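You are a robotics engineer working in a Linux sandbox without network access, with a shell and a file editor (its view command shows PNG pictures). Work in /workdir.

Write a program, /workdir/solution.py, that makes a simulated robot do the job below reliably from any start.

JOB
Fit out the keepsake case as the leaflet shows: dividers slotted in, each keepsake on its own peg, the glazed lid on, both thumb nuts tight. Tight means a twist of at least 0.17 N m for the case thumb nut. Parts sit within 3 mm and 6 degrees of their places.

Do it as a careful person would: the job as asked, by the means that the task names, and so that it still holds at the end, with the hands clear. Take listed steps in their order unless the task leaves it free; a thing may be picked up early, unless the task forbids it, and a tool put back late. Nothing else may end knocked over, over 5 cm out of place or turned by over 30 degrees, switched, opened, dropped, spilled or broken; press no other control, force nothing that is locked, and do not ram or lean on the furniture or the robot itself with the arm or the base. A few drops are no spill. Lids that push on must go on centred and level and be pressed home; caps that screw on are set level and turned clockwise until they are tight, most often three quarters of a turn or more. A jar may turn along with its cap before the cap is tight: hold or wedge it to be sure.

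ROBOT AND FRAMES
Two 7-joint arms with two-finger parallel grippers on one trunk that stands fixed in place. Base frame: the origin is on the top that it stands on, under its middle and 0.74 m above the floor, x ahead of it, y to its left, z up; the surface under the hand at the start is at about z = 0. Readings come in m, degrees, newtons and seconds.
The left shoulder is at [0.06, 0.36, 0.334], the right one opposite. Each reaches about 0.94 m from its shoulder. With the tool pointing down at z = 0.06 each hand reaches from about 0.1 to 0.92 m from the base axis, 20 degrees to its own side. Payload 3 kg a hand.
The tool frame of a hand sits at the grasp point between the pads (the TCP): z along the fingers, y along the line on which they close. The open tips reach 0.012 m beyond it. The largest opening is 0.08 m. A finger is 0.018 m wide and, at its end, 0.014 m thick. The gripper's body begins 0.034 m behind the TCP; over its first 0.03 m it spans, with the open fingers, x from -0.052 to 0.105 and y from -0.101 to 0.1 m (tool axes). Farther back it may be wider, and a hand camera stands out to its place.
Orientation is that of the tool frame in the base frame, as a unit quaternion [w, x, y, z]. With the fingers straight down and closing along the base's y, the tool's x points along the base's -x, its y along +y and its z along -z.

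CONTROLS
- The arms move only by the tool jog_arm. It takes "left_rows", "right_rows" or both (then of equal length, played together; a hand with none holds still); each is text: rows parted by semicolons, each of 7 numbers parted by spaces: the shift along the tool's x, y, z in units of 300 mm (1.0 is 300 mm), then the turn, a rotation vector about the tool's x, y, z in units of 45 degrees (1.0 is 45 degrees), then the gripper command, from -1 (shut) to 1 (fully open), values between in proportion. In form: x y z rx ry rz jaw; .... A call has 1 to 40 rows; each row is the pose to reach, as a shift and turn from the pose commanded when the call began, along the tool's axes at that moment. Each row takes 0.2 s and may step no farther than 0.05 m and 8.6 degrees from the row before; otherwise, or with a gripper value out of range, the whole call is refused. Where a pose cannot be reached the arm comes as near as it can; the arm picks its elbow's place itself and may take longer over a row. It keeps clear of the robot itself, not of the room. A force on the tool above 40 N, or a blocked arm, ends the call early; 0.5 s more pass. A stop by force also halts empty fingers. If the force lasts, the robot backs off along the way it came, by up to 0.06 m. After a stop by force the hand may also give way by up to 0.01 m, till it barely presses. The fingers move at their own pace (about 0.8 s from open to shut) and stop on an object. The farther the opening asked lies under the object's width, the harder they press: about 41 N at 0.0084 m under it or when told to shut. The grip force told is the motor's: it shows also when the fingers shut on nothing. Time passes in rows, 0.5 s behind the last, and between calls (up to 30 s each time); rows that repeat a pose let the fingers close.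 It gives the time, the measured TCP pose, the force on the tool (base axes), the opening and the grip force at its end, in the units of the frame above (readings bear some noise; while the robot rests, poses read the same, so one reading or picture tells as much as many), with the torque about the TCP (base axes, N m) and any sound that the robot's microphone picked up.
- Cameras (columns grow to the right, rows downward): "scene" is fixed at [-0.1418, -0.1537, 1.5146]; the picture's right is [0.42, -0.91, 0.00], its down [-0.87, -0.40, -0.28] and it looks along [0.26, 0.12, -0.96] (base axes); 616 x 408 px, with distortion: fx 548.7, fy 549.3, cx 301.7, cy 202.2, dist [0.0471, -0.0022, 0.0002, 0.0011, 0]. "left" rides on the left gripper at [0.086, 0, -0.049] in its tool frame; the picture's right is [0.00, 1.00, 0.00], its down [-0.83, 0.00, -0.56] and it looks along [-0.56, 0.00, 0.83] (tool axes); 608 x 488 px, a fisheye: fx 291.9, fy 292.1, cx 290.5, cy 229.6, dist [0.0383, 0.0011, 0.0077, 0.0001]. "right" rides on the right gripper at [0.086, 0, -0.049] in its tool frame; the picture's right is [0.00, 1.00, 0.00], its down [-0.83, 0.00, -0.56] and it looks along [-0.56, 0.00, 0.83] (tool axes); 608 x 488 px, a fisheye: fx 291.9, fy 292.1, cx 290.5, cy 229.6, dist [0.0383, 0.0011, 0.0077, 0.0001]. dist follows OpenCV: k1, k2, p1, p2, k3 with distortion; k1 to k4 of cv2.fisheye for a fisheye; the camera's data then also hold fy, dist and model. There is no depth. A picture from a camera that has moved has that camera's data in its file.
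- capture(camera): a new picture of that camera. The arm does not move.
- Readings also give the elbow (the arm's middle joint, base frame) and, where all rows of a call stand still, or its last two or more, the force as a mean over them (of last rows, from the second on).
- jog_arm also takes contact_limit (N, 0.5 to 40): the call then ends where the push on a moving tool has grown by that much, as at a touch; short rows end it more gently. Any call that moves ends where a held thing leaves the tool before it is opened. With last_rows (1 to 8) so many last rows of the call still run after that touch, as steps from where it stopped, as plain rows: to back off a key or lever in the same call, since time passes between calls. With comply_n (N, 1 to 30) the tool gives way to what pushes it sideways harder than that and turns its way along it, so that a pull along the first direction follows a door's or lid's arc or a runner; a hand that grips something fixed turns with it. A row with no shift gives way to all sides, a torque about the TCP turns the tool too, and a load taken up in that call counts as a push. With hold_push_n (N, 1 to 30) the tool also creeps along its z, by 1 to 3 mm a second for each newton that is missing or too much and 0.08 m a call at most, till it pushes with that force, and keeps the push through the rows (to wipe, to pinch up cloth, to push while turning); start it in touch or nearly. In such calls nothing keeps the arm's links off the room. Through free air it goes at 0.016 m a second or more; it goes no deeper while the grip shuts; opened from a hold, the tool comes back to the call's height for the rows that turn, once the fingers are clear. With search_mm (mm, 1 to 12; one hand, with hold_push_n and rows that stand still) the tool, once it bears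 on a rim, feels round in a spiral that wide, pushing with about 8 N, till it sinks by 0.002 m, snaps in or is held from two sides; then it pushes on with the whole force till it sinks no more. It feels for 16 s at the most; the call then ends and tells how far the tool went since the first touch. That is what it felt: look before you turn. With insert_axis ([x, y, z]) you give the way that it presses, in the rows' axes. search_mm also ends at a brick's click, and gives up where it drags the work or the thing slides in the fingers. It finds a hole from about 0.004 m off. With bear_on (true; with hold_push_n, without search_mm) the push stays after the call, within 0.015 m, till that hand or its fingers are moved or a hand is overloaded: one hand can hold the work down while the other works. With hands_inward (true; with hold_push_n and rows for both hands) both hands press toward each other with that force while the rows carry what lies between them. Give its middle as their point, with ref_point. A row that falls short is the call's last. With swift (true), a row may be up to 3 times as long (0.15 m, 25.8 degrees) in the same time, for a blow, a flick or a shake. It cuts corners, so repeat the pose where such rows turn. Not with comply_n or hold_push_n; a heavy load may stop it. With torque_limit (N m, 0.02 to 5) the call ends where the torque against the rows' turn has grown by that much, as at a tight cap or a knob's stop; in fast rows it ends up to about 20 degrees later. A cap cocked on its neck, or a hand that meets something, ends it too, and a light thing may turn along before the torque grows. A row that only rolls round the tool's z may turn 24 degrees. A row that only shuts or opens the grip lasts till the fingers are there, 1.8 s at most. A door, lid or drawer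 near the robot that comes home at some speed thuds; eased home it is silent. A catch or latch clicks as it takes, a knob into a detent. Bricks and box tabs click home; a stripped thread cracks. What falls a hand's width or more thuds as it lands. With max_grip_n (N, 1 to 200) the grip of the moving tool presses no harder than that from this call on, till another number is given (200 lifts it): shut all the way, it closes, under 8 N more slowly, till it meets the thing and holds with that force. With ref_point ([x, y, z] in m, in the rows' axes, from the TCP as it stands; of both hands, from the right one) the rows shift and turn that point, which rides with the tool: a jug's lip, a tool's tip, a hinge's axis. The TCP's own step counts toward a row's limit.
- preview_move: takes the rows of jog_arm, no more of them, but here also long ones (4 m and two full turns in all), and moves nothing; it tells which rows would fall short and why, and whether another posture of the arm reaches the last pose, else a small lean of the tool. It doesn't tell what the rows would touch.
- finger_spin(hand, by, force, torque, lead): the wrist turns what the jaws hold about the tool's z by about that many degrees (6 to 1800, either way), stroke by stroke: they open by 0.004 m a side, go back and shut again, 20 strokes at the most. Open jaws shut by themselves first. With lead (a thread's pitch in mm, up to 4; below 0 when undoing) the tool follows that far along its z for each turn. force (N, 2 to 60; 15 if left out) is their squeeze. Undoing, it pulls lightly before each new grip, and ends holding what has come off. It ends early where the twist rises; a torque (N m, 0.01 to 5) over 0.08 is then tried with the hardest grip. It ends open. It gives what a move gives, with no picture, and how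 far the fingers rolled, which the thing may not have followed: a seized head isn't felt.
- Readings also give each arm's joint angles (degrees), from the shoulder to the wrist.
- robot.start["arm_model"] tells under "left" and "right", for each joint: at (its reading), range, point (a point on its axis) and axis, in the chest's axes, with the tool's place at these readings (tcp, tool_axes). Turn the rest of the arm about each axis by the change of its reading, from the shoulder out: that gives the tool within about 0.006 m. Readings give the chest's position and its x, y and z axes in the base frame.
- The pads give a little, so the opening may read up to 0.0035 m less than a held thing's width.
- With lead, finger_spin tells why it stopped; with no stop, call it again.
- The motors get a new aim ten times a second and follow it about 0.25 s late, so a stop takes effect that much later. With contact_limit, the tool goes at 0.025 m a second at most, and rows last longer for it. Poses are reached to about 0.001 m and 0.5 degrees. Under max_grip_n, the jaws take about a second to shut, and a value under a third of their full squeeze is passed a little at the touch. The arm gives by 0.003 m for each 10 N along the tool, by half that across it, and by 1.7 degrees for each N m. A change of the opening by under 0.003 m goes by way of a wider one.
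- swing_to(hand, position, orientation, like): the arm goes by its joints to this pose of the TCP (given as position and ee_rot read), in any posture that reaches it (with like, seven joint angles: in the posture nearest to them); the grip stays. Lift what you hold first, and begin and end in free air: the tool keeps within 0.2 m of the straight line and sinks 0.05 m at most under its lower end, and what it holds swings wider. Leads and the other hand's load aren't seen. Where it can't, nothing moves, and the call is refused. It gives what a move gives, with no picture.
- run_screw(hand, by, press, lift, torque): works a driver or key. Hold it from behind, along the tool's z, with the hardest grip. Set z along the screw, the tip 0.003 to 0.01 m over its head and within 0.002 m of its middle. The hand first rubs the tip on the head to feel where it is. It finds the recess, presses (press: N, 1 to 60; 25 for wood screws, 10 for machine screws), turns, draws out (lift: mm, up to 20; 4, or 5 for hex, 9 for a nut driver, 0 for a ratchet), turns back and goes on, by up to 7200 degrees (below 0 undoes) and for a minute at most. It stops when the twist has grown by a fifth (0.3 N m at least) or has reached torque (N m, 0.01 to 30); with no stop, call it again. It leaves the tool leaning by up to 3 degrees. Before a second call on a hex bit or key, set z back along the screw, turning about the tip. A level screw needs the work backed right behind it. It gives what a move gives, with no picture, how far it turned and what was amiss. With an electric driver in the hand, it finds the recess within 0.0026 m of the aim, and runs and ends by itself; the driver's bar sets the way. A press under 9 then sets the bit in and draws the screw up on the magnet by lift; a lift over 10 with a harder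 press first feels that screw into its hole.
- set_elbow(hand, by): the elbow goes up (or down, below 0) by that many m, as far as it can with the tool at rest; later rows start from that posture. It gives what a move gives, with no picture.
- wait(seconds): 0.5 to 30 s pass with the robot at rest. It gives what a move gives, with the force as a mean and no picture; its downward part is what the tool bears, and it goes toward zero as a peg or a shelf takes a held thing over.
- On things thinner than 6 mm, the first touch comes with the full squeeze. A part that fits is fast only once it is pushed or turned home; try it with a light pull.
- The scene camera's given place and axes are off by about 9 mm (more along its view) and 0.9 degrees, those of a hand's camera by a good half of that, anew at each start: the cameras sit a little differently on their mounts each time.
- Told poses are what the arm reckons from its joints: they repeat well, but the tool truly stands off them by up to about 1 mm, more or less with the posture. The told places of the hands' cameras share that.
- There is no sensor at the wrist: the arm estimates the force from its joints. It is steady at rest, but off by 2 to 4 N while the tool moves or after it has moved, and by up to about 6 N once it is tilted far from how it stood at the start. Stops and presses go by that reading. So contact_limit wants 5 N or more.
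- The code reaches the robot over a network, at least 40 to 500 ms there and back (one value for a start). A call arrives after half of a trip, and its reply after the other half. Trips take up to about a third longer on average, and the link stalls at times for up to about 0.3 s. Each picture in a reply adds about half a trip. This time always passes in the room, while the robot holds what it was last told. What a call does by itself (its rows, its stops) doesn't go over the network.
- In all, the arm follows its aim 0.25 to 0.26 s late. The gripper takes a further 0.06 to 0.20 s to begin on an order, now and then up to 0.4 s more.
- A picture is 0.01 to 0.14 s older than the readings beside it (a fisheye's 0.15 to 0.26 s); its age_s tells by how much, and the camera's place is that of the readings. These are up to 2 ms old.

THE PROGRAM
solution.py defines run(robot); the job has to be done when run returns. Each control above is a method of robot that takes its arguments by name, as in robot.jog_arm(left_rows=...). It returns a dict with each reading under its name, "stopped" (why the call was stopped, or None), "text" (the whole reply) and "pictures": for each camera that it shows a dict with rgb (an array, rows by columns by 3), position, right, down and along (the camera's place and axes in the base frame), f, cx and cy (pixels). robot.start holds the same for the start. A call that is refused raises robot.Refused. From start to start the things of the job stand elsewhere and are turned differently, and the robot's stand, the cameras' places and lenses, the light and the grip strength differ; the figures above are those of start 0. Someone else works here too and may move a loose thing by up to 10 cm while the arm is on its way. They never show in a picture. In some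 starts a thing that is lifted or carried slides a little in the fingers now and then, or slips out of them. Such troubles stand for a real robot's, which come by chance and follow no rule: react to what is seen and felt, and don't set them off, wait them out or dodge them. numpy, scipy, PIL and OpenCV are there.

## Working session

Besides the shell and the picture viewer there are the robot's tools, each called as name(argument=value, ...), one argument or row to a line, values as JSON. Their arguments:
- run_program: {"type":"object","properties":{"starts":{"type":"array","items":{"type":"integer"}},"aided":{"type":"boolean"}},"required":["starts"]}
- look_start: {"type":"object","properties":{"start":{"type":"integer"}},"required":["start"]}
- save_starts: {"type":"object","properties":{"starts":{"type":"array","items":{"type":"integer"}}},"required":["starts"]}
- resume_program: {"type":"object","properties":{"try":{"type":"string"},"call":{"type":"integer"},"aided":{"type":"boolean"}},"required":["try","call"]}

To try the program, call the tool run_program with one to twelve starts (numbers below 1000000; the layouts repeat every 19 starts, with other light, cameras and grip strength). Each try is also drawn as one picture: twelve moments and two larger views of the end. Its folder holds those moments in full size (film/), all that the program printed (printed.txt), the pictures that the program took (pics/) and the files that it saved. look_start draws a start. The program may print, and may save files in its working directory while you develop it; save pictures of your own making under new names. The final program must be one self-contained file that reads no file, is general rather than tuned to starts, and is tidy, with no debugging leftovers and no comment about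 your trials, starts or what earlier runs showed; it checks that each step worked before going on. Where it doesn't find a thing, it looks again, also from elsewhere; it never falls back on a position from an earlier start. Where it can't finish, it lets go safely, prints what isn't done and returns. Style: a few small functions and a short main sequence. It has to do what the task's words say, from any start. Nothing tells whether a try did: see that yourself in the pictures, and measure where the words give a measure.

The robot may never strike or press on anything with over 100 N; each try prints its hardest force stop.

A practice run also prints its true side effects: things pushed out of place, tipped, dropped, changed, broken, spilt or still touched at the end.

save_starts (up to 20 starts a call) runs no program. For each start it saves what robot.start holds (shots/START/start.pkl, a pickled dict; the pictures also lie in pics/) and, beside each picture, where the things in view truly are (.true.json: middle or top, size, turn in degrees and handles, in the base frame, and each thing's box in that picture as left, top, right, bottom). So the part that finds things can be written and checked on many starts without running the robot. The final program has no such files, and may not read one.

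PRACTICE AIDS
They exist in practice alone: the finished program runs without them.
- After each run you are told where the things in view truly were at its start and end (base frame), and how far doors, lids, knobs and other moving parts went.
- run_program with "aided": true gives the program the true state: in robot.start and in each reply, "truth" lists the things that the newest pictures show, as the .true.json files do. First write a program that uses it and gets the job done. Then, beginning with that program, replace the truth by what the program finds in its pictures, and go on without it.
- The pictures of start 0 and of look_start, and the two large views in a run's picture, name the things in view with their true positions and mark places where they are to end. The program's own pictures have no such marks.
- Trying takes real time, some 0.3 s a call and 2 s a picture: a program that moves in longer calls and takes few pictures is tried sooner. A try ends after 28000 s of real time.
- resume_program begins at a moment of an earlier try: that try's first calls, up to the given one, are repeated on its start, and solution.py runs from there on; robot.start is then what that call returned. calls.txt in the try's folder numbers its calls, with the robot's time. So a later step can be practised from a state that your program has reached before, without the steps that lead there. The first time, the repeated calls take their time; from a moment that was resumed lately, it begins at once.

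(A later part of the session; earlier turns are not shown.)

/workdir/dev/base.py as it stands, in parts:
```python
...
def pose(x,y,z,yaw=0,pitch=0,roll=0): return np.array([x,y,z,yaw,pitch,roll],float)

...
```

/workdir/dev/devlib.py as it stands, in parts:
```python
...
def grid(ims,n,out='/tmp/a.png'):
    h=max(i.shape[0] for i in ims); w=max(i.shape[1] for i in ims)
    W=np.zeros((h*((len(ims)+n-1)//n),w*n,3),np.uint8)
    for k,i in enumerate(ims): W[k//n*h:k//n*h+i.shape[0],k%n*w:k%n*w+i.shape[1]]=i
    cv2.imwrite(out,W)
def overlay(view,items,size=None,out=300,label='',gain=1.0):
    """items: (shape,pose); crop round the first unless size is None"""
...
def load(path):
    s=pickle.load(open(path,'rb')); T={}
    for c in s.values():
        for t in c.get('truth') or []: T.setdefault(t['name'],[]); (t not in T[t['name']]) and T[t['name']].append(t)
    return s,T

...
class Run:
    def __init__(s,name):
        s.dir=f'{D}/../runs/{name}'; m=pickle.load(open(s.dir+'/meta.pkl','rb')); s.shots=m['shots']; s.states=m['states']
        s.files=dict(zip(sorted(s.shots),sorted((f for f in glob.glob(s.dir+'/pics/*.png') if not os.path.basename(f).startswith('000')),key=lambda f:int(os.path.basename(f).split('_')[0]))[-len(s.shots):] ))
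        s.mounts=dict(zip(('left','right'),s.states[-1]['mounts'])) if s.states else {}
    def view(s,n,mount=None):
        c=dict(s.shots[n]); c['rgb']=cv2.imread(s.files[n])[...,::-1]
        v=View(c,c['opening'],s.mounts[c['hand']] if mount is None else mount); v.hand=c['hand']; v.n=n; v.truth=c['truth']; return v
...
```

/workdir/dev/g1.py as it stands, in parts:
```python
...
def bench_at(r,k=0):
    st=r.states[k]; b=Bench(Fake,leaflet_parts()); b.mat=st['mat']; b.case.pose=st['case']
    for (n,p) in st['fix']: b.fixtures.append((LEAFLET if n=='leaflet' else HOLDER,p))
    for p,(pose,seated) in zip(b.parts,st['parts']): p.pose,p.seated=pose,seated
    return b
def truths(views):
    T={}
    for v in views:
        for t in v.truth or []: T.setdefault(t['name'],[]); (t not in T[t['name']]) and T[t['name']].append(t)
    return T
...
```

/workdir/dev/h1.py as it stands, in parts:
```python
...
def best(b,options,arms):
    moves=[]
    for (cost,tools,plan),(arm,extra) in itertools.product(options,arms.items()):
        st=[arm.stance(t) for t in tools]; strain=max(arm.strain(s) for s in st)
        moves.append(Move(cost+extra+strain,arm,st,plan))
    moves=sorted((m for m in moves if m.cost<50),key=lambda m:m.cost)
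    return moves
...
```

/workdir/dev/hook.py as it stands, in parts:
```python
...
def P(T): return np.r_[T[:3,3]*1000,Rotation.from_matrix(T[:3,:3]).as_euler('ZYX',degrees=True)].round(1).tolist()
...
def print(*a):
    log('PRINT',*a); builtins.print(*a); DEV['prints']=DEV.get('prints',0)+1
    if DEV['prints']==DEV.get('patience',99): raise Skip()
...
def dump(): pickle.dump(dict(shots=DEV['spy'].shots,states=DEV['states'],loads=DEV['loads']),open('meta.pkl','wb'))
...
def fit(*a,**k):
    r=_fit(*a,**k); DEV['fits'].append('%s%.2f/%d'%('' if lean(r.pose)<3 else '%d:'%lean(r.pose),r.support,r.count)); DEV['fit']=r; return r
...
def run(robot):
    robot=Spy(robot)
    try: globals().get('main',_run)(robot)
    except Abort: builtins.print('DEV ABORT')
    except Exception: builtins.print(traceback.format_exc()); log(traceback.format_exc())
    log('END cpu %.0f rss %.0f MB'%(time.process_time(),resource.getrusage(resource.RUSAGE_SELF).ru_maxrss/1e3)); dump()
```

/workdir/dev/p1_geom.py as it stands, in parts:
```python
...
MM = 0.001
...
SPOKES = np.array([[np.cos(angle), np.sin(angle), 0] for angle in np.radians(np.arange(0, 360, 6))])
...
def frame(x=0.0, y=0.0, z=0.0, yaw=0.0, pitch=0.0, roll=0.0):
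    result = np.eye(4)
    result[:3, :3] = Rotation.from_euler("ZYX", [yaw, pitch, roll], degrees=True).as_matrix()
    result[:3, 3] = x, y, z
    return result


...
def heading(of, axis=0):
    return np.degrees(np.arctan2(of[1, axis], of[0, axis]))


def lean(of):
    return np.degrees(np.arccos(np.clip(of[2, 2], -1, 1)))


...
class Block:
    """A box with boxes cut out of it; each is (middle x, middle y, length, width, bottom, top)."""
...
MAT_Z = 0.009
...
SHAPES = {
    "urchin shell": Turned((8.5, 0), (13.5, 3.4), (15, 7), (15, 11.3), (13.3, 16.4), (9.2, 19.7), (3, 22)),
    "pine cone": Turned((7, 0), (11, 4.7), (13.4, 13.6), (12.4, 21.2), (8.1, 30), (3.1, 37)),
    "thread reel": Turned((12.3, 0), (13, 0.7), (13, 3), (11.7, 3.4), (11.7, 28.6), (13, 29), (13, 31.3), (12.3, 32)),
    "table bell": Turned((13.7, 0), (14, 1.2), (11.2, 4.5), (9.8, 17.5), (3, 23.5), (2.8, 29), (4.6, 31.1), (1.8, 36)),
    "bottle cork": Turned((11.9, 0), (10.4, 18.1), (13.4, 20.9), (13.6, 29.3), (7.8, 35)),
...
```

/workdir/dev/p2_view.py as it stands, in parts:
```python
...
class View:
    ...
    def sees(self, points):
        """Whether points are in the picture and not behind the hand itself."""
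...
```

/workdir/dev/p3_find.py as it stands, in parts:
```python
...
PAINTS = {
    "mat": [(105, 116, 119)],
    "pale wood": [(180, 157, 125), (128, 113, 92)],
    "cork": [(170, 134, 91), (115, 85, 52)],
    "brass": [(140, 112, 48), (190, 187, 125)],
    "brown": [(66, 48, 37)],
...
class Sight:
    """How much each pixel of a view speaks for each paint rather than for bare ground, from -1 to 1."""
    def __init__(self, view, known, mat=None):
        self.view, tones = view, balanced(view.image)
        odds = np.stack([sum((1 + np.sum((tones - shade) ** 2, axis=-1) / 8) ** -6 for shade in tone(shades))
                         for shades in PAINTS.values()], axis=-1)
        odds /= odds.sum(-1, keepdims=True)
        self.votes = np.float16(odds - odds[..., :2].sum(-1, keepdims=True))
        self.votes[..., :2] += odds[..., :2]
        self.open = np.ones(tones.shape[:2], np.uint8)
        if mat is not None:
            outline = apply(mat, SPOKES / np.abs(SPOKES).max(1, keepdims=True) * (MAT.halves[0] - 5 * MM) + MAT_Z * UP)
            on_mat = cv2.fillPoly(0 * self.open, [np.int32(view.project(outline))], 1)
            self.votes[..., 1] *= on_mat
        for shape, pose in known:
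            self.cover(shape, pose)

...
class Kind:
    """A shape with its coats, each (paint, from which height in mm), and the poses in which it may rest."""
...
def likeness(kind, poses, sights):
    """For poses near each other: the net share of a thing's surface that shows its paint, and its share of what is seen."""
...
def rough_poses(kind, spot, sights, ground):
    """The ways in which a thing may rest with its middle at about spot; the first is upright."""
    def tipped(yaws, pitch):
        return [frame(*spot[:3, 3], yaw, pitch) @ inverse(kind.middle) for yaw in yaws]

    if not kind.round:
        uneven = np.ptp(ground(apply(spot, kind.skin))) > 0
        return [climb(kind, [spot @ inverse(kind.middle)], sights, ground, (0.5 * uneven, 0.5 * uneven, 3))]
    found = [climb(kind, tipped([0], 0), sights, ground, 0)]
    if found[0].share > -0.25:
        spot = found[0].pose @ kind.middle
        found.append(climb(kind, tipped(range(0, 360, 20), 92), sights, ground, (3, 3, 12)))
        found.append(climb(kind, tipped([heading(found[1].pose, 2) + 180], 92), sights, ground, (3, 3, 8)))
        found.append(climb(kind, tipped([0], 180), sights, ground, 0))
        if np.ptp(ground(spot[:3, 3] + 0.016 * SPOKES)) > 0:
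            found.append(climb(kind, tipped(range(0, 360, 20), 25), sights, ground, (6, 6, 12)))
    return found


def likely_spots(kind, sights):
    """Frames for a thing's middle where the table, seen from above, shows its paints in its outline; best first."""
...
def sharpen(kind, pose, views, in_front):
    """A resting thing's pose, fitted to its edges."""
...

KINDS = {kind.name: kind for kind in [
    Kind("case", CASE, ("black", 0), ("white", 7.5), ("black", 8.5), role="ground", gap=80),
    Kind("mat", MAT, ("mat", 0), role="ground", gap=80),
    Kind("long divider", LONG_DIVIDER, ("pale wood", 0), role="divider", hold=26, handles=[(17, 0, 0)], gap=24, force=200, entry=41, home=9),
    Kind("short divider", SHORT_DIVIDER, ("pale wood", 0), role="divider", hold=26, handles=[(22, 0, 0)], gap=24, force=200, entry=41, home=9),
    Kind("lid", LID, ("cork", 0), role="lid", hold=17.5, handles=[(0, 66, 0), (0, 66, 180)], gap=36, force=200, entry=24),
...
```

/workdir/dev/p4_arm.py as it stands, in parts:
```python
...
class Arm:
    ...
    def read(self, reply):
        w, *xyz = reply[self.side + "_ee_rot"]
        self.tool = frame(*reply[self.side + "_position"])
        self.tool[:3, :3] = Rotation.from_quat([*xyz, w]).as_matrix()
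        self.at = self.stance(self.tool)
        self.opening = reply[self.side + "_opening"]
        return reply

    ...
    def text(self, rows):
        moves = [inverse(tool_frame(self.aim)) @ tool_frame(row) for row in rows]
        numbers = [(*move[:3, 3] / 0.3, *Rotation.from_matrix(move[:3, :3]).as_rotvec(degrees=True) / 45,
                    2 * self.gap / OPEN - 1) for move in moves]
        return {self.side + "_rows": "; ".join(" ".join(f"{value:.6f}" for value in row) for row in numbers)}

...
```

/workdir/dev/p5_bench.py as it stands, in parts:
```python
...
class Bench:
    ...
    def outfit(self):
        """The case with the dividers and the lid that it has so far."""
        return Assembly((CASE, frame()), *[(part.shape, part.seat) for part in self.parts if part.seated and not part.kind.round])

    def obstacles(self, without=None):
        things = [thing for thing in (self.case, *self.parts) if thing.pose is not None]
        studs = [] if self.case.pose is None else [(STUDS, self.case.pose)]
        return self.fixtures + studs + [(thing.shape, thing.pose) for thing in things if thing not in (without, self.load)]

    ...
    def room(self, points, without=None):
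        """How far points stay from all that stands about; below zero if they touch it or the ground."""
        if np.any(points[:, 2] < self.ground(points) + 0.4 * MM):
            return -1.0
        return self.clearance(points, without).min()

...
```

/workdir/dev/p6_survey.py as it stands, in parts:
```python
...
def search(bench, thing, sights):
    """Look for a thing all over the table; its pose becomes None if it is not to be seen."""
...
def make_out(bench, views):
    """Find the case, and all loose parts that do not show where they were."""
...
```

```bash
cd /workdir/dev; cat > k1.py <<'E'
from g1 import *
def aims(name):
    r=Run(name); L=pickle.load(open(r.dir+'/meta.pkl','rb'))['loads']
    for n,kn,ih in L:
        if n not in r.shots: continue
        st=[i for i,s in enumerate(r.states) if s['call']<=n][-1]; b=bench_at(r,st); v=r.view(n)
        t=[t for t in v.truth if t['name']=='keepsake case']
        if t: yield r,b,v,kn,ih,t[0]
if __name__=='__main__':
  rows=[]
  for name in ['021_start%d'%i for i in (0,1,4,6,7)]+['022_start%d'%i for i in (18,20,23,24,25,26,27)]:
    for r,b,v,kn,ih,t in aims(name):
        hide=[(KINDS[kn].shape,v.tool@ih)]+[(e.shape,e.pose) for e in b.parts if e.seated and e.kind.round]
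        g=frame(*t['centre'][:2],MAT_Z,heading(b.case.pose)); out=[]
        for sh,tu in (((2.5,2.5,.7),(.15,.15,.7)),((2.5,2.5,.03),(.01,.01,.7)),((2.5,2.5,.03),(.15,.15,.7)),((2.5,2.5,3),(.5,.5,.7))):
            c=fit(b.outfit(),g,[v],sh,tu,(6,2,1),hide); e=(c.pose[:3,3]-g[:3,3])*1e3; out.append([*e,c.support])
        rows.append((name,v.hand,kn,np.array(out),v.tool))
  pickle.dump(rows,open('/tmp/k1.pkl','wb'))
  for role in ('divider','keepsake','lid','nut'):
    E=np.array([r[3] for r in rows if KINDS[r[2]].role==role]); T=[r[4] for r in rows if KINDS[r[2]].role==role]
    Et=np.array([np.c_[e[:,:3]@t[:3,:3]] for e,t in zip(E,T)])
    print(role,len(E),'rms xy',np.sqrt((E[:,:,:2]**2).mean((0,2))).round(2),'max',np.abs(E[:,:,:2]).max((0,2)).round(1),'z mean',E[:,:,2].mean(0).round(2),'tool-x mean',Et[:,:,0].mean(0).round(2),'sup',E[:,:,3].mean(0).round(2),E[:,:,3].min(0).round(2))
E
time python k1.py
```

```text
divider 78 rms xy [0.56 0.59 0.56 0.58] max [1.6 1.7 1.7 1.7] z mean [ 0.04 -0.   -0.    0.03] tool-x mean [-0.08 -0.19 -0.12 -0.08] sup [0.83 0.76 0.78 0.83] [0.7  0.42 0.43 0.7 ]
keepsake 79 rms xy [0.7  0.68 0.67 0.7 ] max [1.6 1.7 1.6 1.5] z mean [-0.19 -0.   -0.   -0.23] tool-x mean [-0.23 -0.19 -0.19 -0.24] sup [0.75 0.73 0.73 0.75] [0. 0. 0. 0.]
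lid 12 rms xy [1.17 0.94 0.83 1.94] max [2.2 2.  1.6 3.7] z mean [1.12 0.   0.   1.61] tool-x mean [ 1.27 -0.88 -0.63  2.3 ] sup [0.86 0.79 0.8  0.86] [0.82 0.66 0.68 0.83]
nut 2 rms xy [0.46 0.41 0.45 0.48] max [0.7 0.5 0.6 0.7] z mean [0.27 0.01 0.01 0.4 ] tool-x mean [0.11 0.02 0.02 0.12] sup [0.89 0.9  0.9  0.89] [0.85 0.85 0.85 0.86]
real	1m41.868s
user	3m2.762s
sys	0m0.622s
```

```bash
cd /workdir/dev; cat > k2.py <<'E'
from g1 import *
def survey_views(r):
    ns=[n for n in sorted(r.shots) if n<=r.states[0]['call']]
    first=[n for n in ns if r.shots[n]['hand']==r.shots[ns[0]]['hand']][:3]
    second=[n for n in ns if r.shots[n]['hand']!=r.shots[ns[0]]['hand']][:3]
    return [r.view(n) for n in first+second]
TN={'case':'keepsake case','lid':'glazed case lid','thumb nut':'case thumb nut'}
def near(kind,pose,T):
    c=(pose@kind.middle)[:3,3]; best=min(((np.linalg.norm(c[:2]-t['centre'][:2]),n,t) for n,ts in T.items() for t in ts if 'board' not in n and 'leaflet' not in n),key=lambda x:x[0]+1e-4*(x[1]!=TN.get(kind.name,kind.name)))
    return '%s d%.0f tilt %d/%d'%(best[1][-9:],best[0]*1e3,lean(pose),best[2]['tilt'])
if __name__=='__main__':
  for name,kinds in (('022_start28',['long divider','short divider']),('022_start22',['table bell','thumb nut']),('022_start18',['toy lighthouse','pine cone'])):
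    r=Run(name); b=bench_at(r); b.fixtures=b.fixtures[:4]; views=survey_views(r); T=truths(views)
    for p in b.parts: p.pose=None
    sights=[Sight(v,b.obstacles(),b.mat) for v in views]
    for kn in kinds:
      k=KINDS[kn]
      free=(s for s in likely_spots(k,sights) if not k.round or b.room(s[None,:3,3])>4*MM)
      for spot in itertools.islice(free,4 if k.round else 6):
        out=[]
        for rough in rough_poses(k,spot,sights,b.ground):
            if rough.share<0: continue
            sh=sharpen(k,rough.pose,views,b.obstacles()); g,s=likeness(k,sh.pose[None],sights)
            out.append('[g%.3f s%.2f > g%.3f s%.2f sup%.2f %s]'%(*rough[:2],g[0],s[0],sh.support,near(k,sh.pose,T)))
        print(name[4:],kn,P(spot)[[0,1]],*out)
E
time python k2.py
```

```text
start28 long divider [244. 208.] [g0.084 s0.61 > g0.076 s0.54 sup0.64 t divider d47 tilt 0/0]
start28 long divider [292. 212.] [g0.080 s0.64 > g0.072 s0.57 sup0.62 g divider d2 tilt 0/0]
start28 long divider [240. 344.] [g0.036 s0.28 > g0.032 s0.25 sup0.48 t divider d53 tilt 0/0]
start28 long divider [248.  80.]
start28 long divider [292. 304.] [g0.048 s0.40 > g0.044 s0.36 sup0.53 t divider d52 tilt 0/0]
start28 long divider [352. 432.] [g0.063 s0.26 > g0.061 s0.24 sup0.46  case lid d75 tilt 0/0]
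start28 short divider [244. 292.] [g0.104 s0.71 > g0.098 s0.67 sup0.73 t divider d2 tilt 0/0]
start28 short divider [244. 132.] [g0.119 s0.75 > g0.116 s0.73 sup0.76 t divider d1 tilt 0/0]
start28 short divider [200. 212.] [g0.150 s0.83 > g0.147 s0.81 sup0.69 t divider d1 tilt 0/0]
start28 short divider [292. 160.] [g0.103 s0.70 > g0.100 s0.68 sup0.66 t divider d50 tilt 0/0]
start28 short divider [292. 268.] [g0.094 s0.66 > g0.091 s0.64 sup0.59 g divider d30 tilt 0/0]
start28 short divider [244. 180.] [g0.084 s0.53 > g0.074 s0.47 sup0.58 t divider d51 tilt 0/0]
start22 table bell [ 604. -184.] [g0.042 s0.22 > g0.042 s0.22 sup0.19 hin shell d81 tilt 0/0] [g0.040 s0.22 > g0.039 s0.21 sup0.41 hin shell d78 tilt 85/0] [g0.038 s0.20 > g0.037 s0.20 sup0.26 hin shell d86 tilt 97/0] [g0.040 s0.21 > g0.048 s0.26 sup0.33 hin shell d90 tilt 178/0]
start22 table bell [756. 732.]
start22 table bell [ 564. -180.] [g0.042 s0.22 > g0.041 s0.22 sup0.22 hin shell d81 tilt 0/0] [g0.041 s0.22 > g0.040 s0.22 sup0.40 hin shell d78 tilt 83/0] [g0.039 s0.21 > g0.038 s0.20 sup0.27 hin shell d86 tilt 97/0] [g0.039 s0.20 > g0.047 s0.26 sup0.32 hin shell d89 tilt 177/0]
start22 table bell [ 608. -144.] [g0.035 s0.19 > g0.025 s0.13 sup0.27 hin shell d78 tilt 0/0] [g0.030 s0.16 > g0.023 s0.13 sup0.22 hin shell d91 tilt 91/0] [g0.030 s0.17 > g0.026 s0.15 sup0.33 hin shell d70 tilt 85/0] [g0.030 s0.16 > g0.027 s0.14 sup0.27 hin shell d75 tilt 175/0]
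start22 thumb nut [ 608. -184.] [g0.057 s0.25 > g0.058 s0.25 sup0.26 hin shell d100 tilt 0/0] [g0.051 s0.23 > g0.051 s0.23 sup0.30 hin shell d95 tilt 72/0] [g0.050 s0.23 > g0.049 s0.23 sup0.29 hin shell d95 tilt 111/0] [g0.058 s0.23 > g0.054 s0.22 sup0.27 hin shell d98 tilt 178/0]
start22 thumb nut [756. 580.]
start22 thumb nut [ 616. -152.] [g0.062 s0.27 > g0.059 s0.25 sup0.27 hin shell d100 tilt 0/0] [g0.051 s0.23 > g0.051 s0.23 sup0.29 hin shell d95 tilt 73/0] [g0.047 s0.22 > g0.045 s0.21 sup0.29 hin shell d95 tilt 106/0] [g0.058 s0.23 > g0.054 s0.22 sup0.27 hin shell d98 tilt 178/0]
start22 thumb nut [ 572. -180.] [g0.057 s0.24 > g0.044 s0.19 sup0.31 hin shell d69 tilt 0/0] [g0.048 s0.21 > g0.046 s0.20 sup0.31 hin shell d93 tilt 72/0] [g0.049 s0.22 > g0.049 s0.22 sup0.26 hin shell d95 tilt 111/0] [g0.058 s0.24 > g0.056 s0.23 sup0.33 hin shell d76 tilt 179/0]
start18 toy lighthouse [ 252. -380.]
start18 toy lighthouse [116. -36.]
start18 toy lighthouse [ 500. -172.] [g0.045 s0.22 > g0.037 s0.19 sup0.74 read reel d4 tilt 0/0] [g0.016 s0.08 > g0.007 s0.03 sup0.53 read reel d6 tilt 92/0] [g0.001 s0.00 > g-0.010 s-0.05 sup0.53 read reel d3 tilt 93/0] [g0.006 s0.03 > g0.004 s0.02 sup0.67 read reel d3 tilt 177/0]
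start18 toy lighthouse [ 392. -164.]
start18 pine cone [ 528. -252.] [g0.080 s0.49 > g0.075 s0.46 sup0.61 pine cone d3 tilt 0/0] [g0.098 s0.54 > g0.097 s0.51 sup0.61 pine cone d4 tilt 77/0] [g0.093 s0.51 > g0.077 s0.43 sup0.77 pine cone d4 tilt 88/0] [g0.093 s0.51 > g0.094 s0.49 sup0.68 pine cone d4 tilt 171/0] [g0.112 s0.61 > g0.111 s0.58 sup0.58 pine cone d1 tilt 5/0]
start18 pine cone [ 396. -172.]
start18 pine cone [ 240. -208.] [g0.004 s0.02 > g-0.029 s-0.17 sup0.65 ttle cork d5 tilt 0/0]
start18 pine cone [ 220. -156.]
real	0m20.621s
user	0m28.111s
sys	0m0.200s
```

```bash
cd /workdir/dev; python - <<'E'
from k2 import *
ims=[]
pal=np.array([v[0] for v in PAINTS.values()],np.uint8)[:,::-1]
for name,idx in (('022_start22',(0,1)),('022_start18',(0,1)),('022_start28',(1,4))):
    r=Run(name); b=bench_at(r); b.fixtures=b.fixtures[:4]; views=survey_views(r)
    for i in idx:
        v=views[i]; s=Sight(v,[],b.mat); lab=np.argmax(np.float32(s.votes)+[.5,.5]+[0]*8 if 0 else np.float32(s.votes),-1)
        ims+=[np.uint8(v.image[::-1,::-1,::-1]),pal[lab][::-1,::-1]]
grid([cv2.resize(i,None,fx=.75,fy=.75,interpolation=cv2.INTER_AREA) for i in ims],4)
E
```

```text
(no output)
```

View /tmp/a.png

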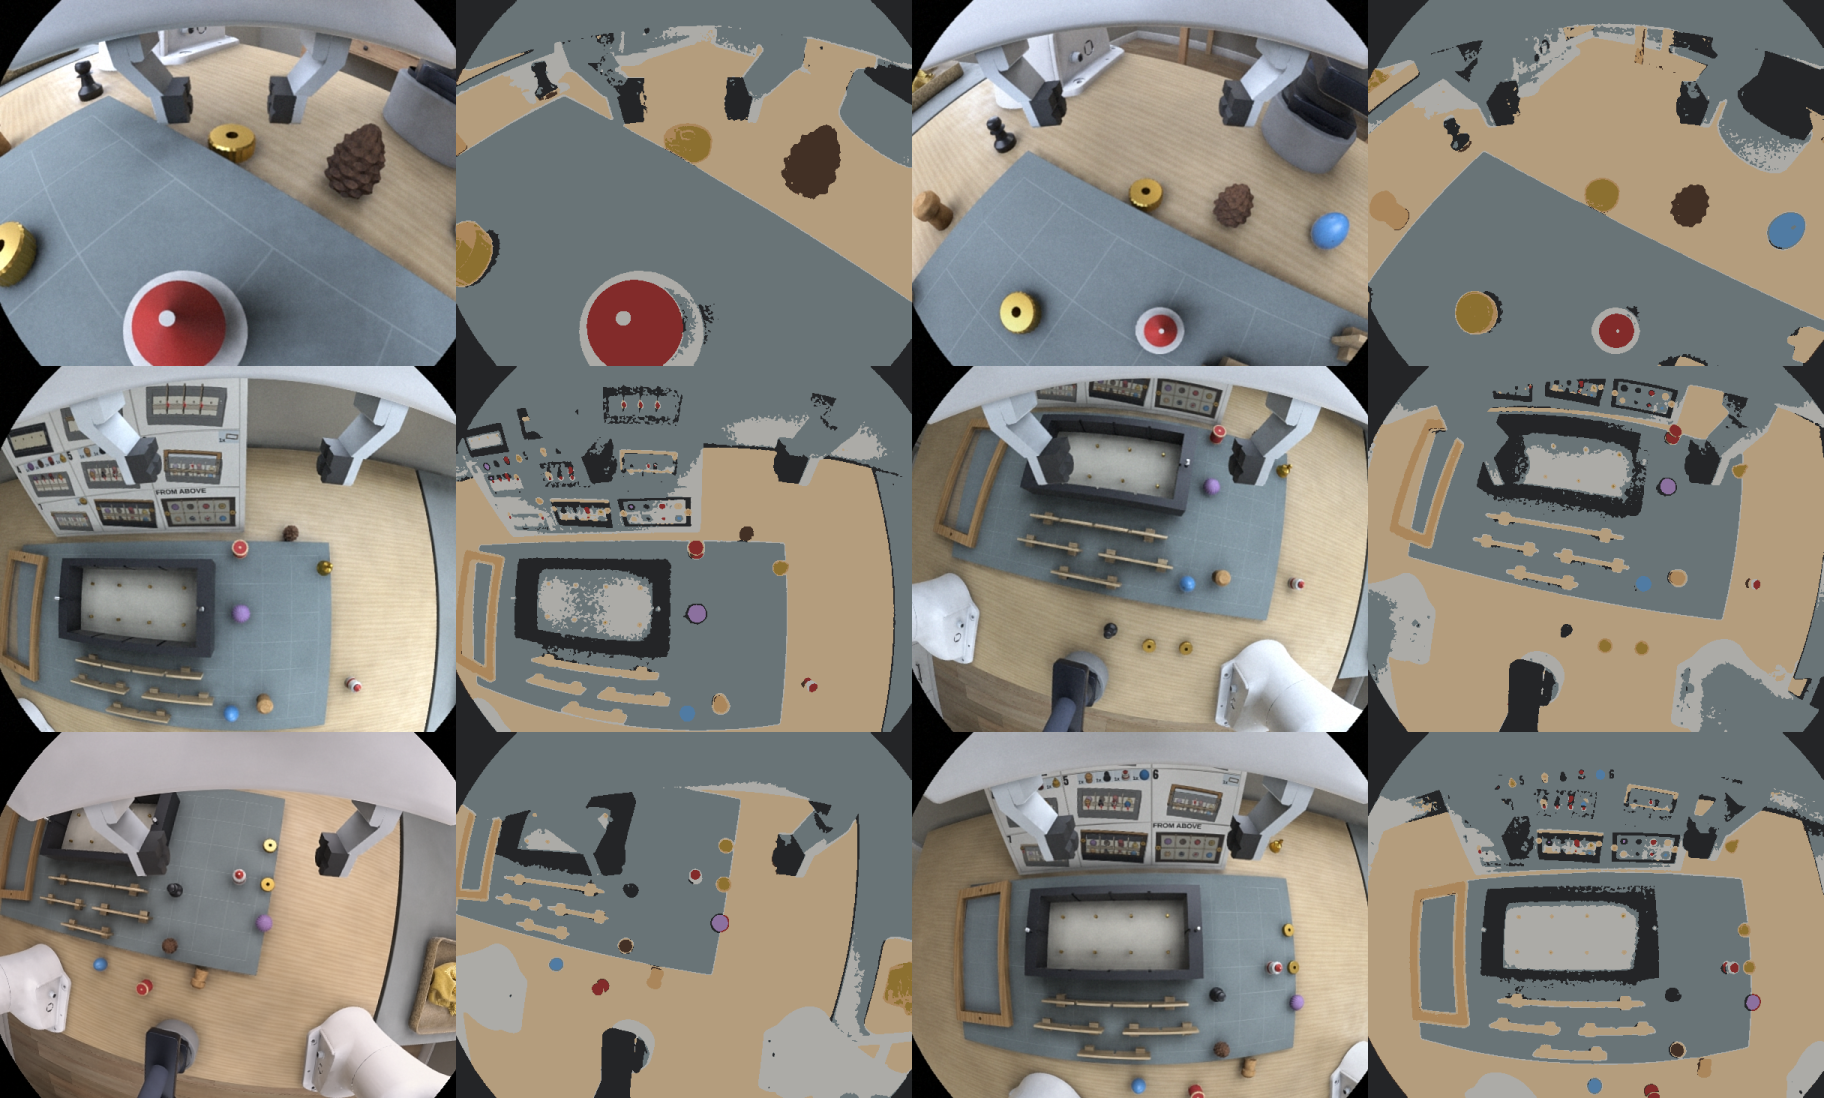

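```bash
cd /workdir/dev; python - <<'E'
s=open('devlib.py').read()
a="key=lambda f:int(os.path.basename(f).split('_')[0]))[-len(s.shots):] ))"
assert a in s
s=s.replace(a,"key=lambda f:int(os.path.basename(f).split('_')[0]))[(-len(s.shots) if tail else 0):] ))").replace("def __init__(s,name):\n        s.dir","def __init__(s,name,tail=False):\n        s.dir")
open('devlib.py','w').write(s)
E
sed -i "s/(('022_start28'.*pine cone'\]))/(('022_start22',['table bell','thumb nut']),('022_start24',['thumb nut']),('022_start25',['thumb nut']))/" k2.py; python k2.py | cut -c1-330;  python - <<'E'
from k2 import *
ims=[]
r=Run('022_start22'); views=survey_views(r); T=truths(views); t=T['table bell'][0]
for v in views[:6]:
    p=frame(*t['centre'][:2],.004)
    if v.sees(p[None,:3,3])[0]: ims.append(overlay(v,[(SHAPES['table bell'],p)],.09,300))
grid(ims,6)
E
```

```text
start22 table bell [ 272. -128.] [g0.057 s0.25 > g0.054 s0.24 sup0.56 thumb nut d2 tilt 0/0] [g0.039 s0.20 > g0.040 s0.21 sup0.44 thumb nut d10 tilt 97/0] [g0.041 s0.22 > g0.025 s0.13 sup0.53 thumb nut d5 tilt 103/0]
start22 table bell [ 464. -240.] [g0.112 s0.57 > g0.086 s0.44 sup0.53 able bell d2 tilt 0/22] [g0.098 s0.54 > g0.094 s0.52 sup0.59 able bell d7 tilt 103/22] [g0.089 s0.47 > g0.078 s0.41 sup0.48 able bell d14 tilt 78/22] [g0.065 s0.34 > g0.060 s0.31 sup0.61 able bell d9 tilt 177/22]
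start22 table bell [ 164. -104.] [g0.091 s0.41 > g0.083 s0.37 sup0.60 thumb nut d2 tilt 0/0] [g0.067 s0.34 > g0.065 s0.33 sup0.55 thumb nut d8 tilt 101/0] [g0.042 s0.24 > g0.018 s0.10 sup0.45 thumb nut d6 tilt 104/0] [g0.020 s0.10 > g0.010 s0.05 sup0.57 thumb nut d12 tilt 178/0]
start22 table bell [ 276. -264.]
start22 thumb nut [ 468. -248.] [g0.155 s0.68 > g0.148 s0.65 sup0.58 able bell d6 tilt 0/22] [g0.162 s0.76 > g0.159 s0.75 sup0.56 able bell d2 tilt 82/22] [g0.161 s0.74 > g0.155 s0.71 sup0.56 able bell d5 tilt 105/22] [g0.169 s0.72 > g0.156 s0.67 sup0.59 able bell d5 tilt 175/22] [g0.178 s0.71 > g0.156 s0.62 sup0.54 able bell d3
start22 thumb nut [ 160. -108.] [g0.157 s0.60 > g0.154 s0.59 sup0.85 thumb nut d1 tilt 0/0] [g0.136 s0.62 > g0.142 s0.63 sup0.74 thumb nut d1 tilt 105/0] [g0.137 s0.65 > g0.149 s0.66 sup0.77 thumb nut d1 tilt 77/0] [g0.154 s0.61 > g0.154 s0.61 sup0.88 thumb nut d1 tilt 177/0] [g0.160 s0.62 > g0.161 s0.62 sup0.86 thumb nut d1 til
start22 thumb nut [ 272. -132.] [g0.119 s0.44 > g0.112 s0.42 sup0.77 thumb nut d1 tilt 0/0] [g0.104 s0.55 > g0.100 s0.54 sup0.55 thumb nut d2 tilt 91/0] [g0.106 s0.57 > g0.099 s0.54 sup0.55 thumb nut d2 tilt 93/0] [g0.120 s0.45 > g0.112 s0.42 sup0.78 thumb nut d1 tilt 177/0]
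start22 thumb nut [ 272. -268.]
start24 thumb nut [ 608. -176.] [g0.181 s0.83 > g0.174 s0.80 sup0.85 able bell d2 tilt 0/0] [g0.171 s0.85 > g0.161 s0.78 sup0.78 able bell d5 tilt 102/0] [g0.169 s0.83 > g0.158 s0.76 sup0.74 able bell d5 tilt 79/0] [g0.201 s0.88 > g0.189 s0.81 sup0.83 able bell d2 tilt 179/0]
start24 thumb nut [116. 140.] [g0.165 s0.63 > g0.162 s0.62 sup0.93 thumb nut d0 tilt 0/0] [g0.115 s0.57 > g0.110 s0.53 sup0.72 thumb nut d2 tilt 82/0] [g0.115 s0.56 > g0.109 s0.57 sup0.76 thumb nut d3 tilt 95/0] [g0.156 s0.62 > g0.159 s0.63 sup0.93 thumb nut d0 tilt 178/0]
start24 thumb nut [164.  92.] [g0.148 s0.54 > g0.139 s0.50 sup0.73 thumb nut d1 tilt 0/24] [g0.123 s0.60 > g0.128 s0.61 sup0.70 thumb nut d2 tilt 83/24] [g0.117 s0.56 > g0.126 s0.58 sup0.69 thumb nut d1 tilt 102/24] [g0.129 s0.49 > g0.122 s0.47 sup0.79 thumb nut d1 tilt 174/24] [g0.149 s0.54 > g0.142 s0.51 sup0.80 thumb nut d1 t
start24 thumb nut [  96. -216.]
start25 thumb nut [396. -24.] [g0.199 s0.73 > g0.198 s0.72 sup0.66 able bell d2 tilt 0/0] [g0.163 s0.79 > g0.142 s0.68 sup0.65 able bell d4 tilt 104/0] [g0.164 s0.76 > g0.145 s0.66 sup0.64 able bell d4 tilt 73/0] [g0.209 s0.75 > g0.201 s0.73 sup0.70 able bell d2 tilt 177/0]
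start25 thumb nut [116. 236.] [g0.173 s0.67 > g0.164 s0.63 sup0.91 thumb nut d1 tilt 0/0] [g0.133 s0.63 > g0.133 s0.67 sup0.74 thumb nut d5 tilt 91/0] [g0.130 s0.62 > g0.127 s0.63 sup0.78 thumb nut d5 tilt 89/0] [g0.166 s0.66 > g0.164 s0.65 sup0.92 thumb nut d1 tilt 179/0]
start25 thumb nut [ 288. -140.] [g0.089 s0.33 > g0.076 s0.28 sup0.69 thumb nut d2 tilt 0/32] [g0.097 s0.51 > g0.091 s0.47 sup0.63 thumb nut d2 tilt 88/32] [g0.096 s0.57 > g0.087 s0.51 sup0.67 thumb nut d0 tilt 84/32] [g0.091 s0.34 > g0.101 s0.38 sup0.70 thumb nut d1 tilt 178/32] [g0.131 s0.62 > g0.125 s0.56 sup0.82 thumb nut d2 
start25 thumb nut [116. 148.]
```

View /tmp/a.png

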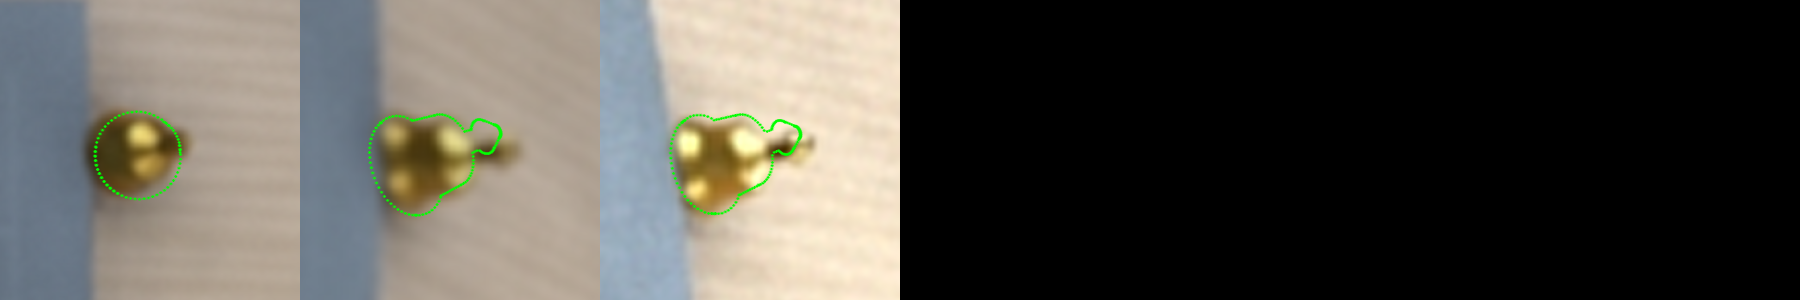

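```bash
cd /workdir/dev; mkdir -p bak/022; cp p*.py hook.py bak/022/; cat > ed.py <<'E'
def sub(f,a,b):
    s=open(f).read(); assert s.count(a)==1,(f,a,s.count(a)); open(f,'w').write(s.replace(a,b))
def fn(f,name,text,indent=''):
    """replace def name in file f by text ('' deletes)"""
    import re
    s=open(f).read(); m=re.search(r'^%sdef %s\(.*?(?=\n\n%s%s\S|\Z)'%(indent,name,'' if indent else '\n',indent) if not indent else r'^%sdef %s\(.*?(?=\n\n    def |\n\n    @|\n\n\n|\Z)'%(indent,name),s,re.S|re.M); assert m,(f,name)
    end=m.end()
    if not text:
        while s[end:end+1]=='\n': end+=1
    open(f,'w').write(s[:m.start()]+text.strip('\n')+('\n' if end==len(s) and text else '')+s[end:])
E
python - <<'E'
from ed import *
sub('p3_find.py','''        self.votes[..., :2] += odds[..., :2]
''','''        self.votes[..., :2] += odds[..., :2]
        # In some lights, cork and white pass for the table's wood.
        self.votes[..., [list(PAINTS).index(paint) for paint in ("cork", "white")]] += 0.7 * odds[..., 1:2]
''')
sub('p3_find.py','spot[:3, 3] + 0.016 * SPOKES','spot[:3, 3] + 0.022 * SPOKES')
fn('p3_find.py','examine','''
def overhang(kind, pose, sights):
    """How far a divider's wood seems to go on beyond its ends, from -1 to 1."""
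    beyond = kind.shape.halves[0, 0] + 0.012
    return max(likeness(STUB, (pose @ frame(side * beyond))[None], sights)[1][0] for side in (-1, 1))


def examine(kind, spot, sights, ground, in_front):
    """The pose near spot that paint and edges bear out best, with the spot's merit; no pose if there is none."""
    rough, found = rough_poses(kind, spot, sights, ground), []
    for each in rough:
        if each.share > 0.15 and each.gain > 0.6 * max(other.gain for other in rough):
            sharp = sharpen(kind, each.pose, [sight.view for sight in sights], in_front)
            merit = each.gain * each.share * sharp.support * (1.6 if each is rough[0] else 1)
            if sharp.support > 0.45:
                found.append((merit * sharp.support ** 3, merit, sharp.pose))
    if not found:
        return 0, None
    _, merit, pose = max(found, key=lambda each: each[0])
    return merit * (1 - overhang(kind, pose, sights) if kind.role == "divider" else 1), pose
''')
sub('p3_find.py','KINDS = {kind.name','STUB = Kind("stub", Block((0, 0, 14, 4, 8, 26)), ("pale wood", 0), gap=24)\nKINDS = {kind.name')
E
cat > k3.py <<'E'
from k2 import *
def test(name,quiet=False):
    r=Run(name); b=bench_at(r); b.fixtures=b.fixtures[:3]; b.mat=None; views=survey_views(r); T=truths(views)
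    for p in b.parts: p.pose=None
    t0=time.process_time(); make_out(b,views); out=[]
    for p in b.parts:
        ts=T.get(TN.get(p.name,p.name))
        if p.pose is None: out.append('%s NONE'%p.name); continue
        c=(p.pose@p.kind.middle)[:3,3]
        if not ts: out.append('%s no truth'%p.name); continue
        t=min(ts,key=lambda t:np.linalg.norm(c-t['centre'])); e=np.linalg.norm(c[:2]-t['centre'][:2])*1e3
        if e>3.5 or abs(lean(p.pose)-t['tilt'])>12: out.append('%s d%.0f tilt %d/%d'%(p.name,e,lean(p.pose),t['tilt']))
    print(name,'cpu %.0f'%(time.process_time()-t0),out,flush=True)
if __name__=='__main__':
    for name in sys.argv[1:]: test(name)
E
export OMP_NUM_THREADS=1 OPENBLAS_NUM_THREADS=1; python - <<'E'
from k3 import *
import cProfile,pstats
cProfile.run("test('022_start28')",'/tmp/p'); pstats.Stats('/tmp/p').sort_stats('cumtime').print_stats(22)
E
```

```text
Traceback (most recent call last):
  File "<stdin>", line 3, in <module>
  File "<string>", line 1, in <module>
  File "/workdir/dev/k3.py", line 5, in test
    t0=time.process_time(); make_out(b,views); out=[]
                            ~~~~~~~~^^^^^^^^^
  File "/workdir/dev/p6_survey.py", line 75, in make_out
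    search(bench, part, sights)
    ~~~~~~^^^^^^^^^^^^^^^^^^^^^
  File "/workdir/dev/p6_survey.py", line 28, in search
    found = [examine(kind, spot, sights, bench.ground, bench.obstacles()) for spot in itertools.islice(free, 4)]
             ~~~~~~~^^^^^^^^^^^^^^^^^^^^^^^^^^^^^^^^^^^^^^^^^^^^^^^^^^^^^
  File "/workdir/dev/p3_find.py", line 211, in examine
    return merit * (1 - overhang(kind, pose, sights) if kind.role == "divider" else 1), pose
                        ~~~~~~~~^^^^^^^^^^^^^^^^^^^^
  File "/workdir/dev/p3_find.py", line 196, in overhang
    return max(likeness(STUB, (pose @ frame(side * beyond))[None], sights)[1][0] for side in (-1, 1))
  File "/workdir/dev/p3_find.py", line 196, in <genexpr>
    return max(likeness(STUB, (pose @ frame(side * beyond))[None], sights)[1][0] for side in (-1, 1))
               ~~~~~~~~^^^^^^^^^^^^^^^^^^^^^^^^^^^^^^^^^^^^^^^^^^^^^^^^^^^
  File "/workdir/dev/p3_find.py", line 105, in likeness
    points, normals, paints = kind.surface
                              ^^^^^^^^^^^^
  File "/workdir/dev/p3_find.py", line 95, in surface
    picked = tuple(near[np.random.default_rng(0).choice(len(near), 300, replace=False)].T)
                        ~~~~~~~~~~~~~~~~~~~~~~~~~~~~~~~^^^^^^^^^^^^^^^^^^^^^^^^^^^^^^^
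  File "numpy/random/_generator.pyx", line 920, in numpy.random._generator.Generator.choice
ValueError: Cannot take a larger sample than population when replace is False
```

```bash
cd /workdir/dev; python - <<'E'
from ed import *
sub('p3_find.py','picked = tuple(near[np.random.default_rng(0).choice(len(near), 300, replace=False)].T)','picked = tuple(np.random.default_rng(0).permutation(near)[:300].T)')
E
export OMP_NUM_THREADS=1 OPENBLAS_NUM_THREADS=1; python - <<'E' | cut -c1-140 | grep -v '^$'
from k3 import *
import cProfile,pstats
cProfile.run("test('022_start28')",'/tmp/p'); pstats.Stats('/tmp/p').strip_dirs().sort_stats('cumtime').print_stats(22)
E
```

```text
022_start28 cpu 64 []
Wed Dec 23 19:36:27 2026    /tmp/p
         5601945 function calls (5601933 primitive calls) in 64.076 seconds
   Ordered by: cumulative time
   List reduced from 408 to 22 due to restriction <22>
   ncalls  tottime  percall  cumtime  percall filename:lineno(function)
        1    0.000    0.000   64.079   64.079 {built-in method builtins.exec}
        1    0.001    0.001   64.079   64.079 <string>:1(<module>)
        1    0.000    0.000   64.078   64.078 k3.py:2(test)
        1    0.011    0.011   63.984   63.984 p6_survey.py:59(make_out)
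       15    0.001    0.000   59.159    3.944 p6_survey.py:24(search)
       60    0.002    0.000   55.756    0.929 p3_find.py:199(examine)
       61    0.006    0.000   34.135    0.560 p3_find.py:143(rough_poses)
      178    0.318    0.002   34.067    0.191 p3_find.py:128(climb)
     1454    7.215    0.005   32.631    0.022 p3_find.py:103(likeness)
       65    0.002    0.000   22.869    0.352 p2_view.py:128(fit)
       65    0.113    0.002   22.851    0.352 p2_view.py:105(fit_edges)
       63    0.001    0.000   21.896    0.348 p3_find.py:184(sharpen)
     7610    5.715    0.001   19.454    0.003 p3_find.py:66(vote)
     1170    1.142    0.001   15.534    0.013 p2_view.py:59(edge_scan)
    28054    8.076    0.000   13.477    0.000 p2_view.py:27(project)
   179957   10.884    0.000   10.884    0.000 {method 'reduce' of 'numpy.ufunc' objects}
    17712    1.939    0.000   10.581    0.001 p1_geom.py:176(blocked)
    80661    0.227    0.000    9.388    0.000 fromnumeric.py:69(_wrapreduction)
    12523    1.584    0.000    6.064    0.000 p1_geom.py:93(distance)
      130    2.030    0.016    4.732    0.036 p2_view.py:83(best_step)
    47683    0.064    0.000    4.727    0.000 fromnumeric.py:3052(max)
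    24944    0.078    0.000    4.715    0.000 fromnumeric.py:2338(sum)
```

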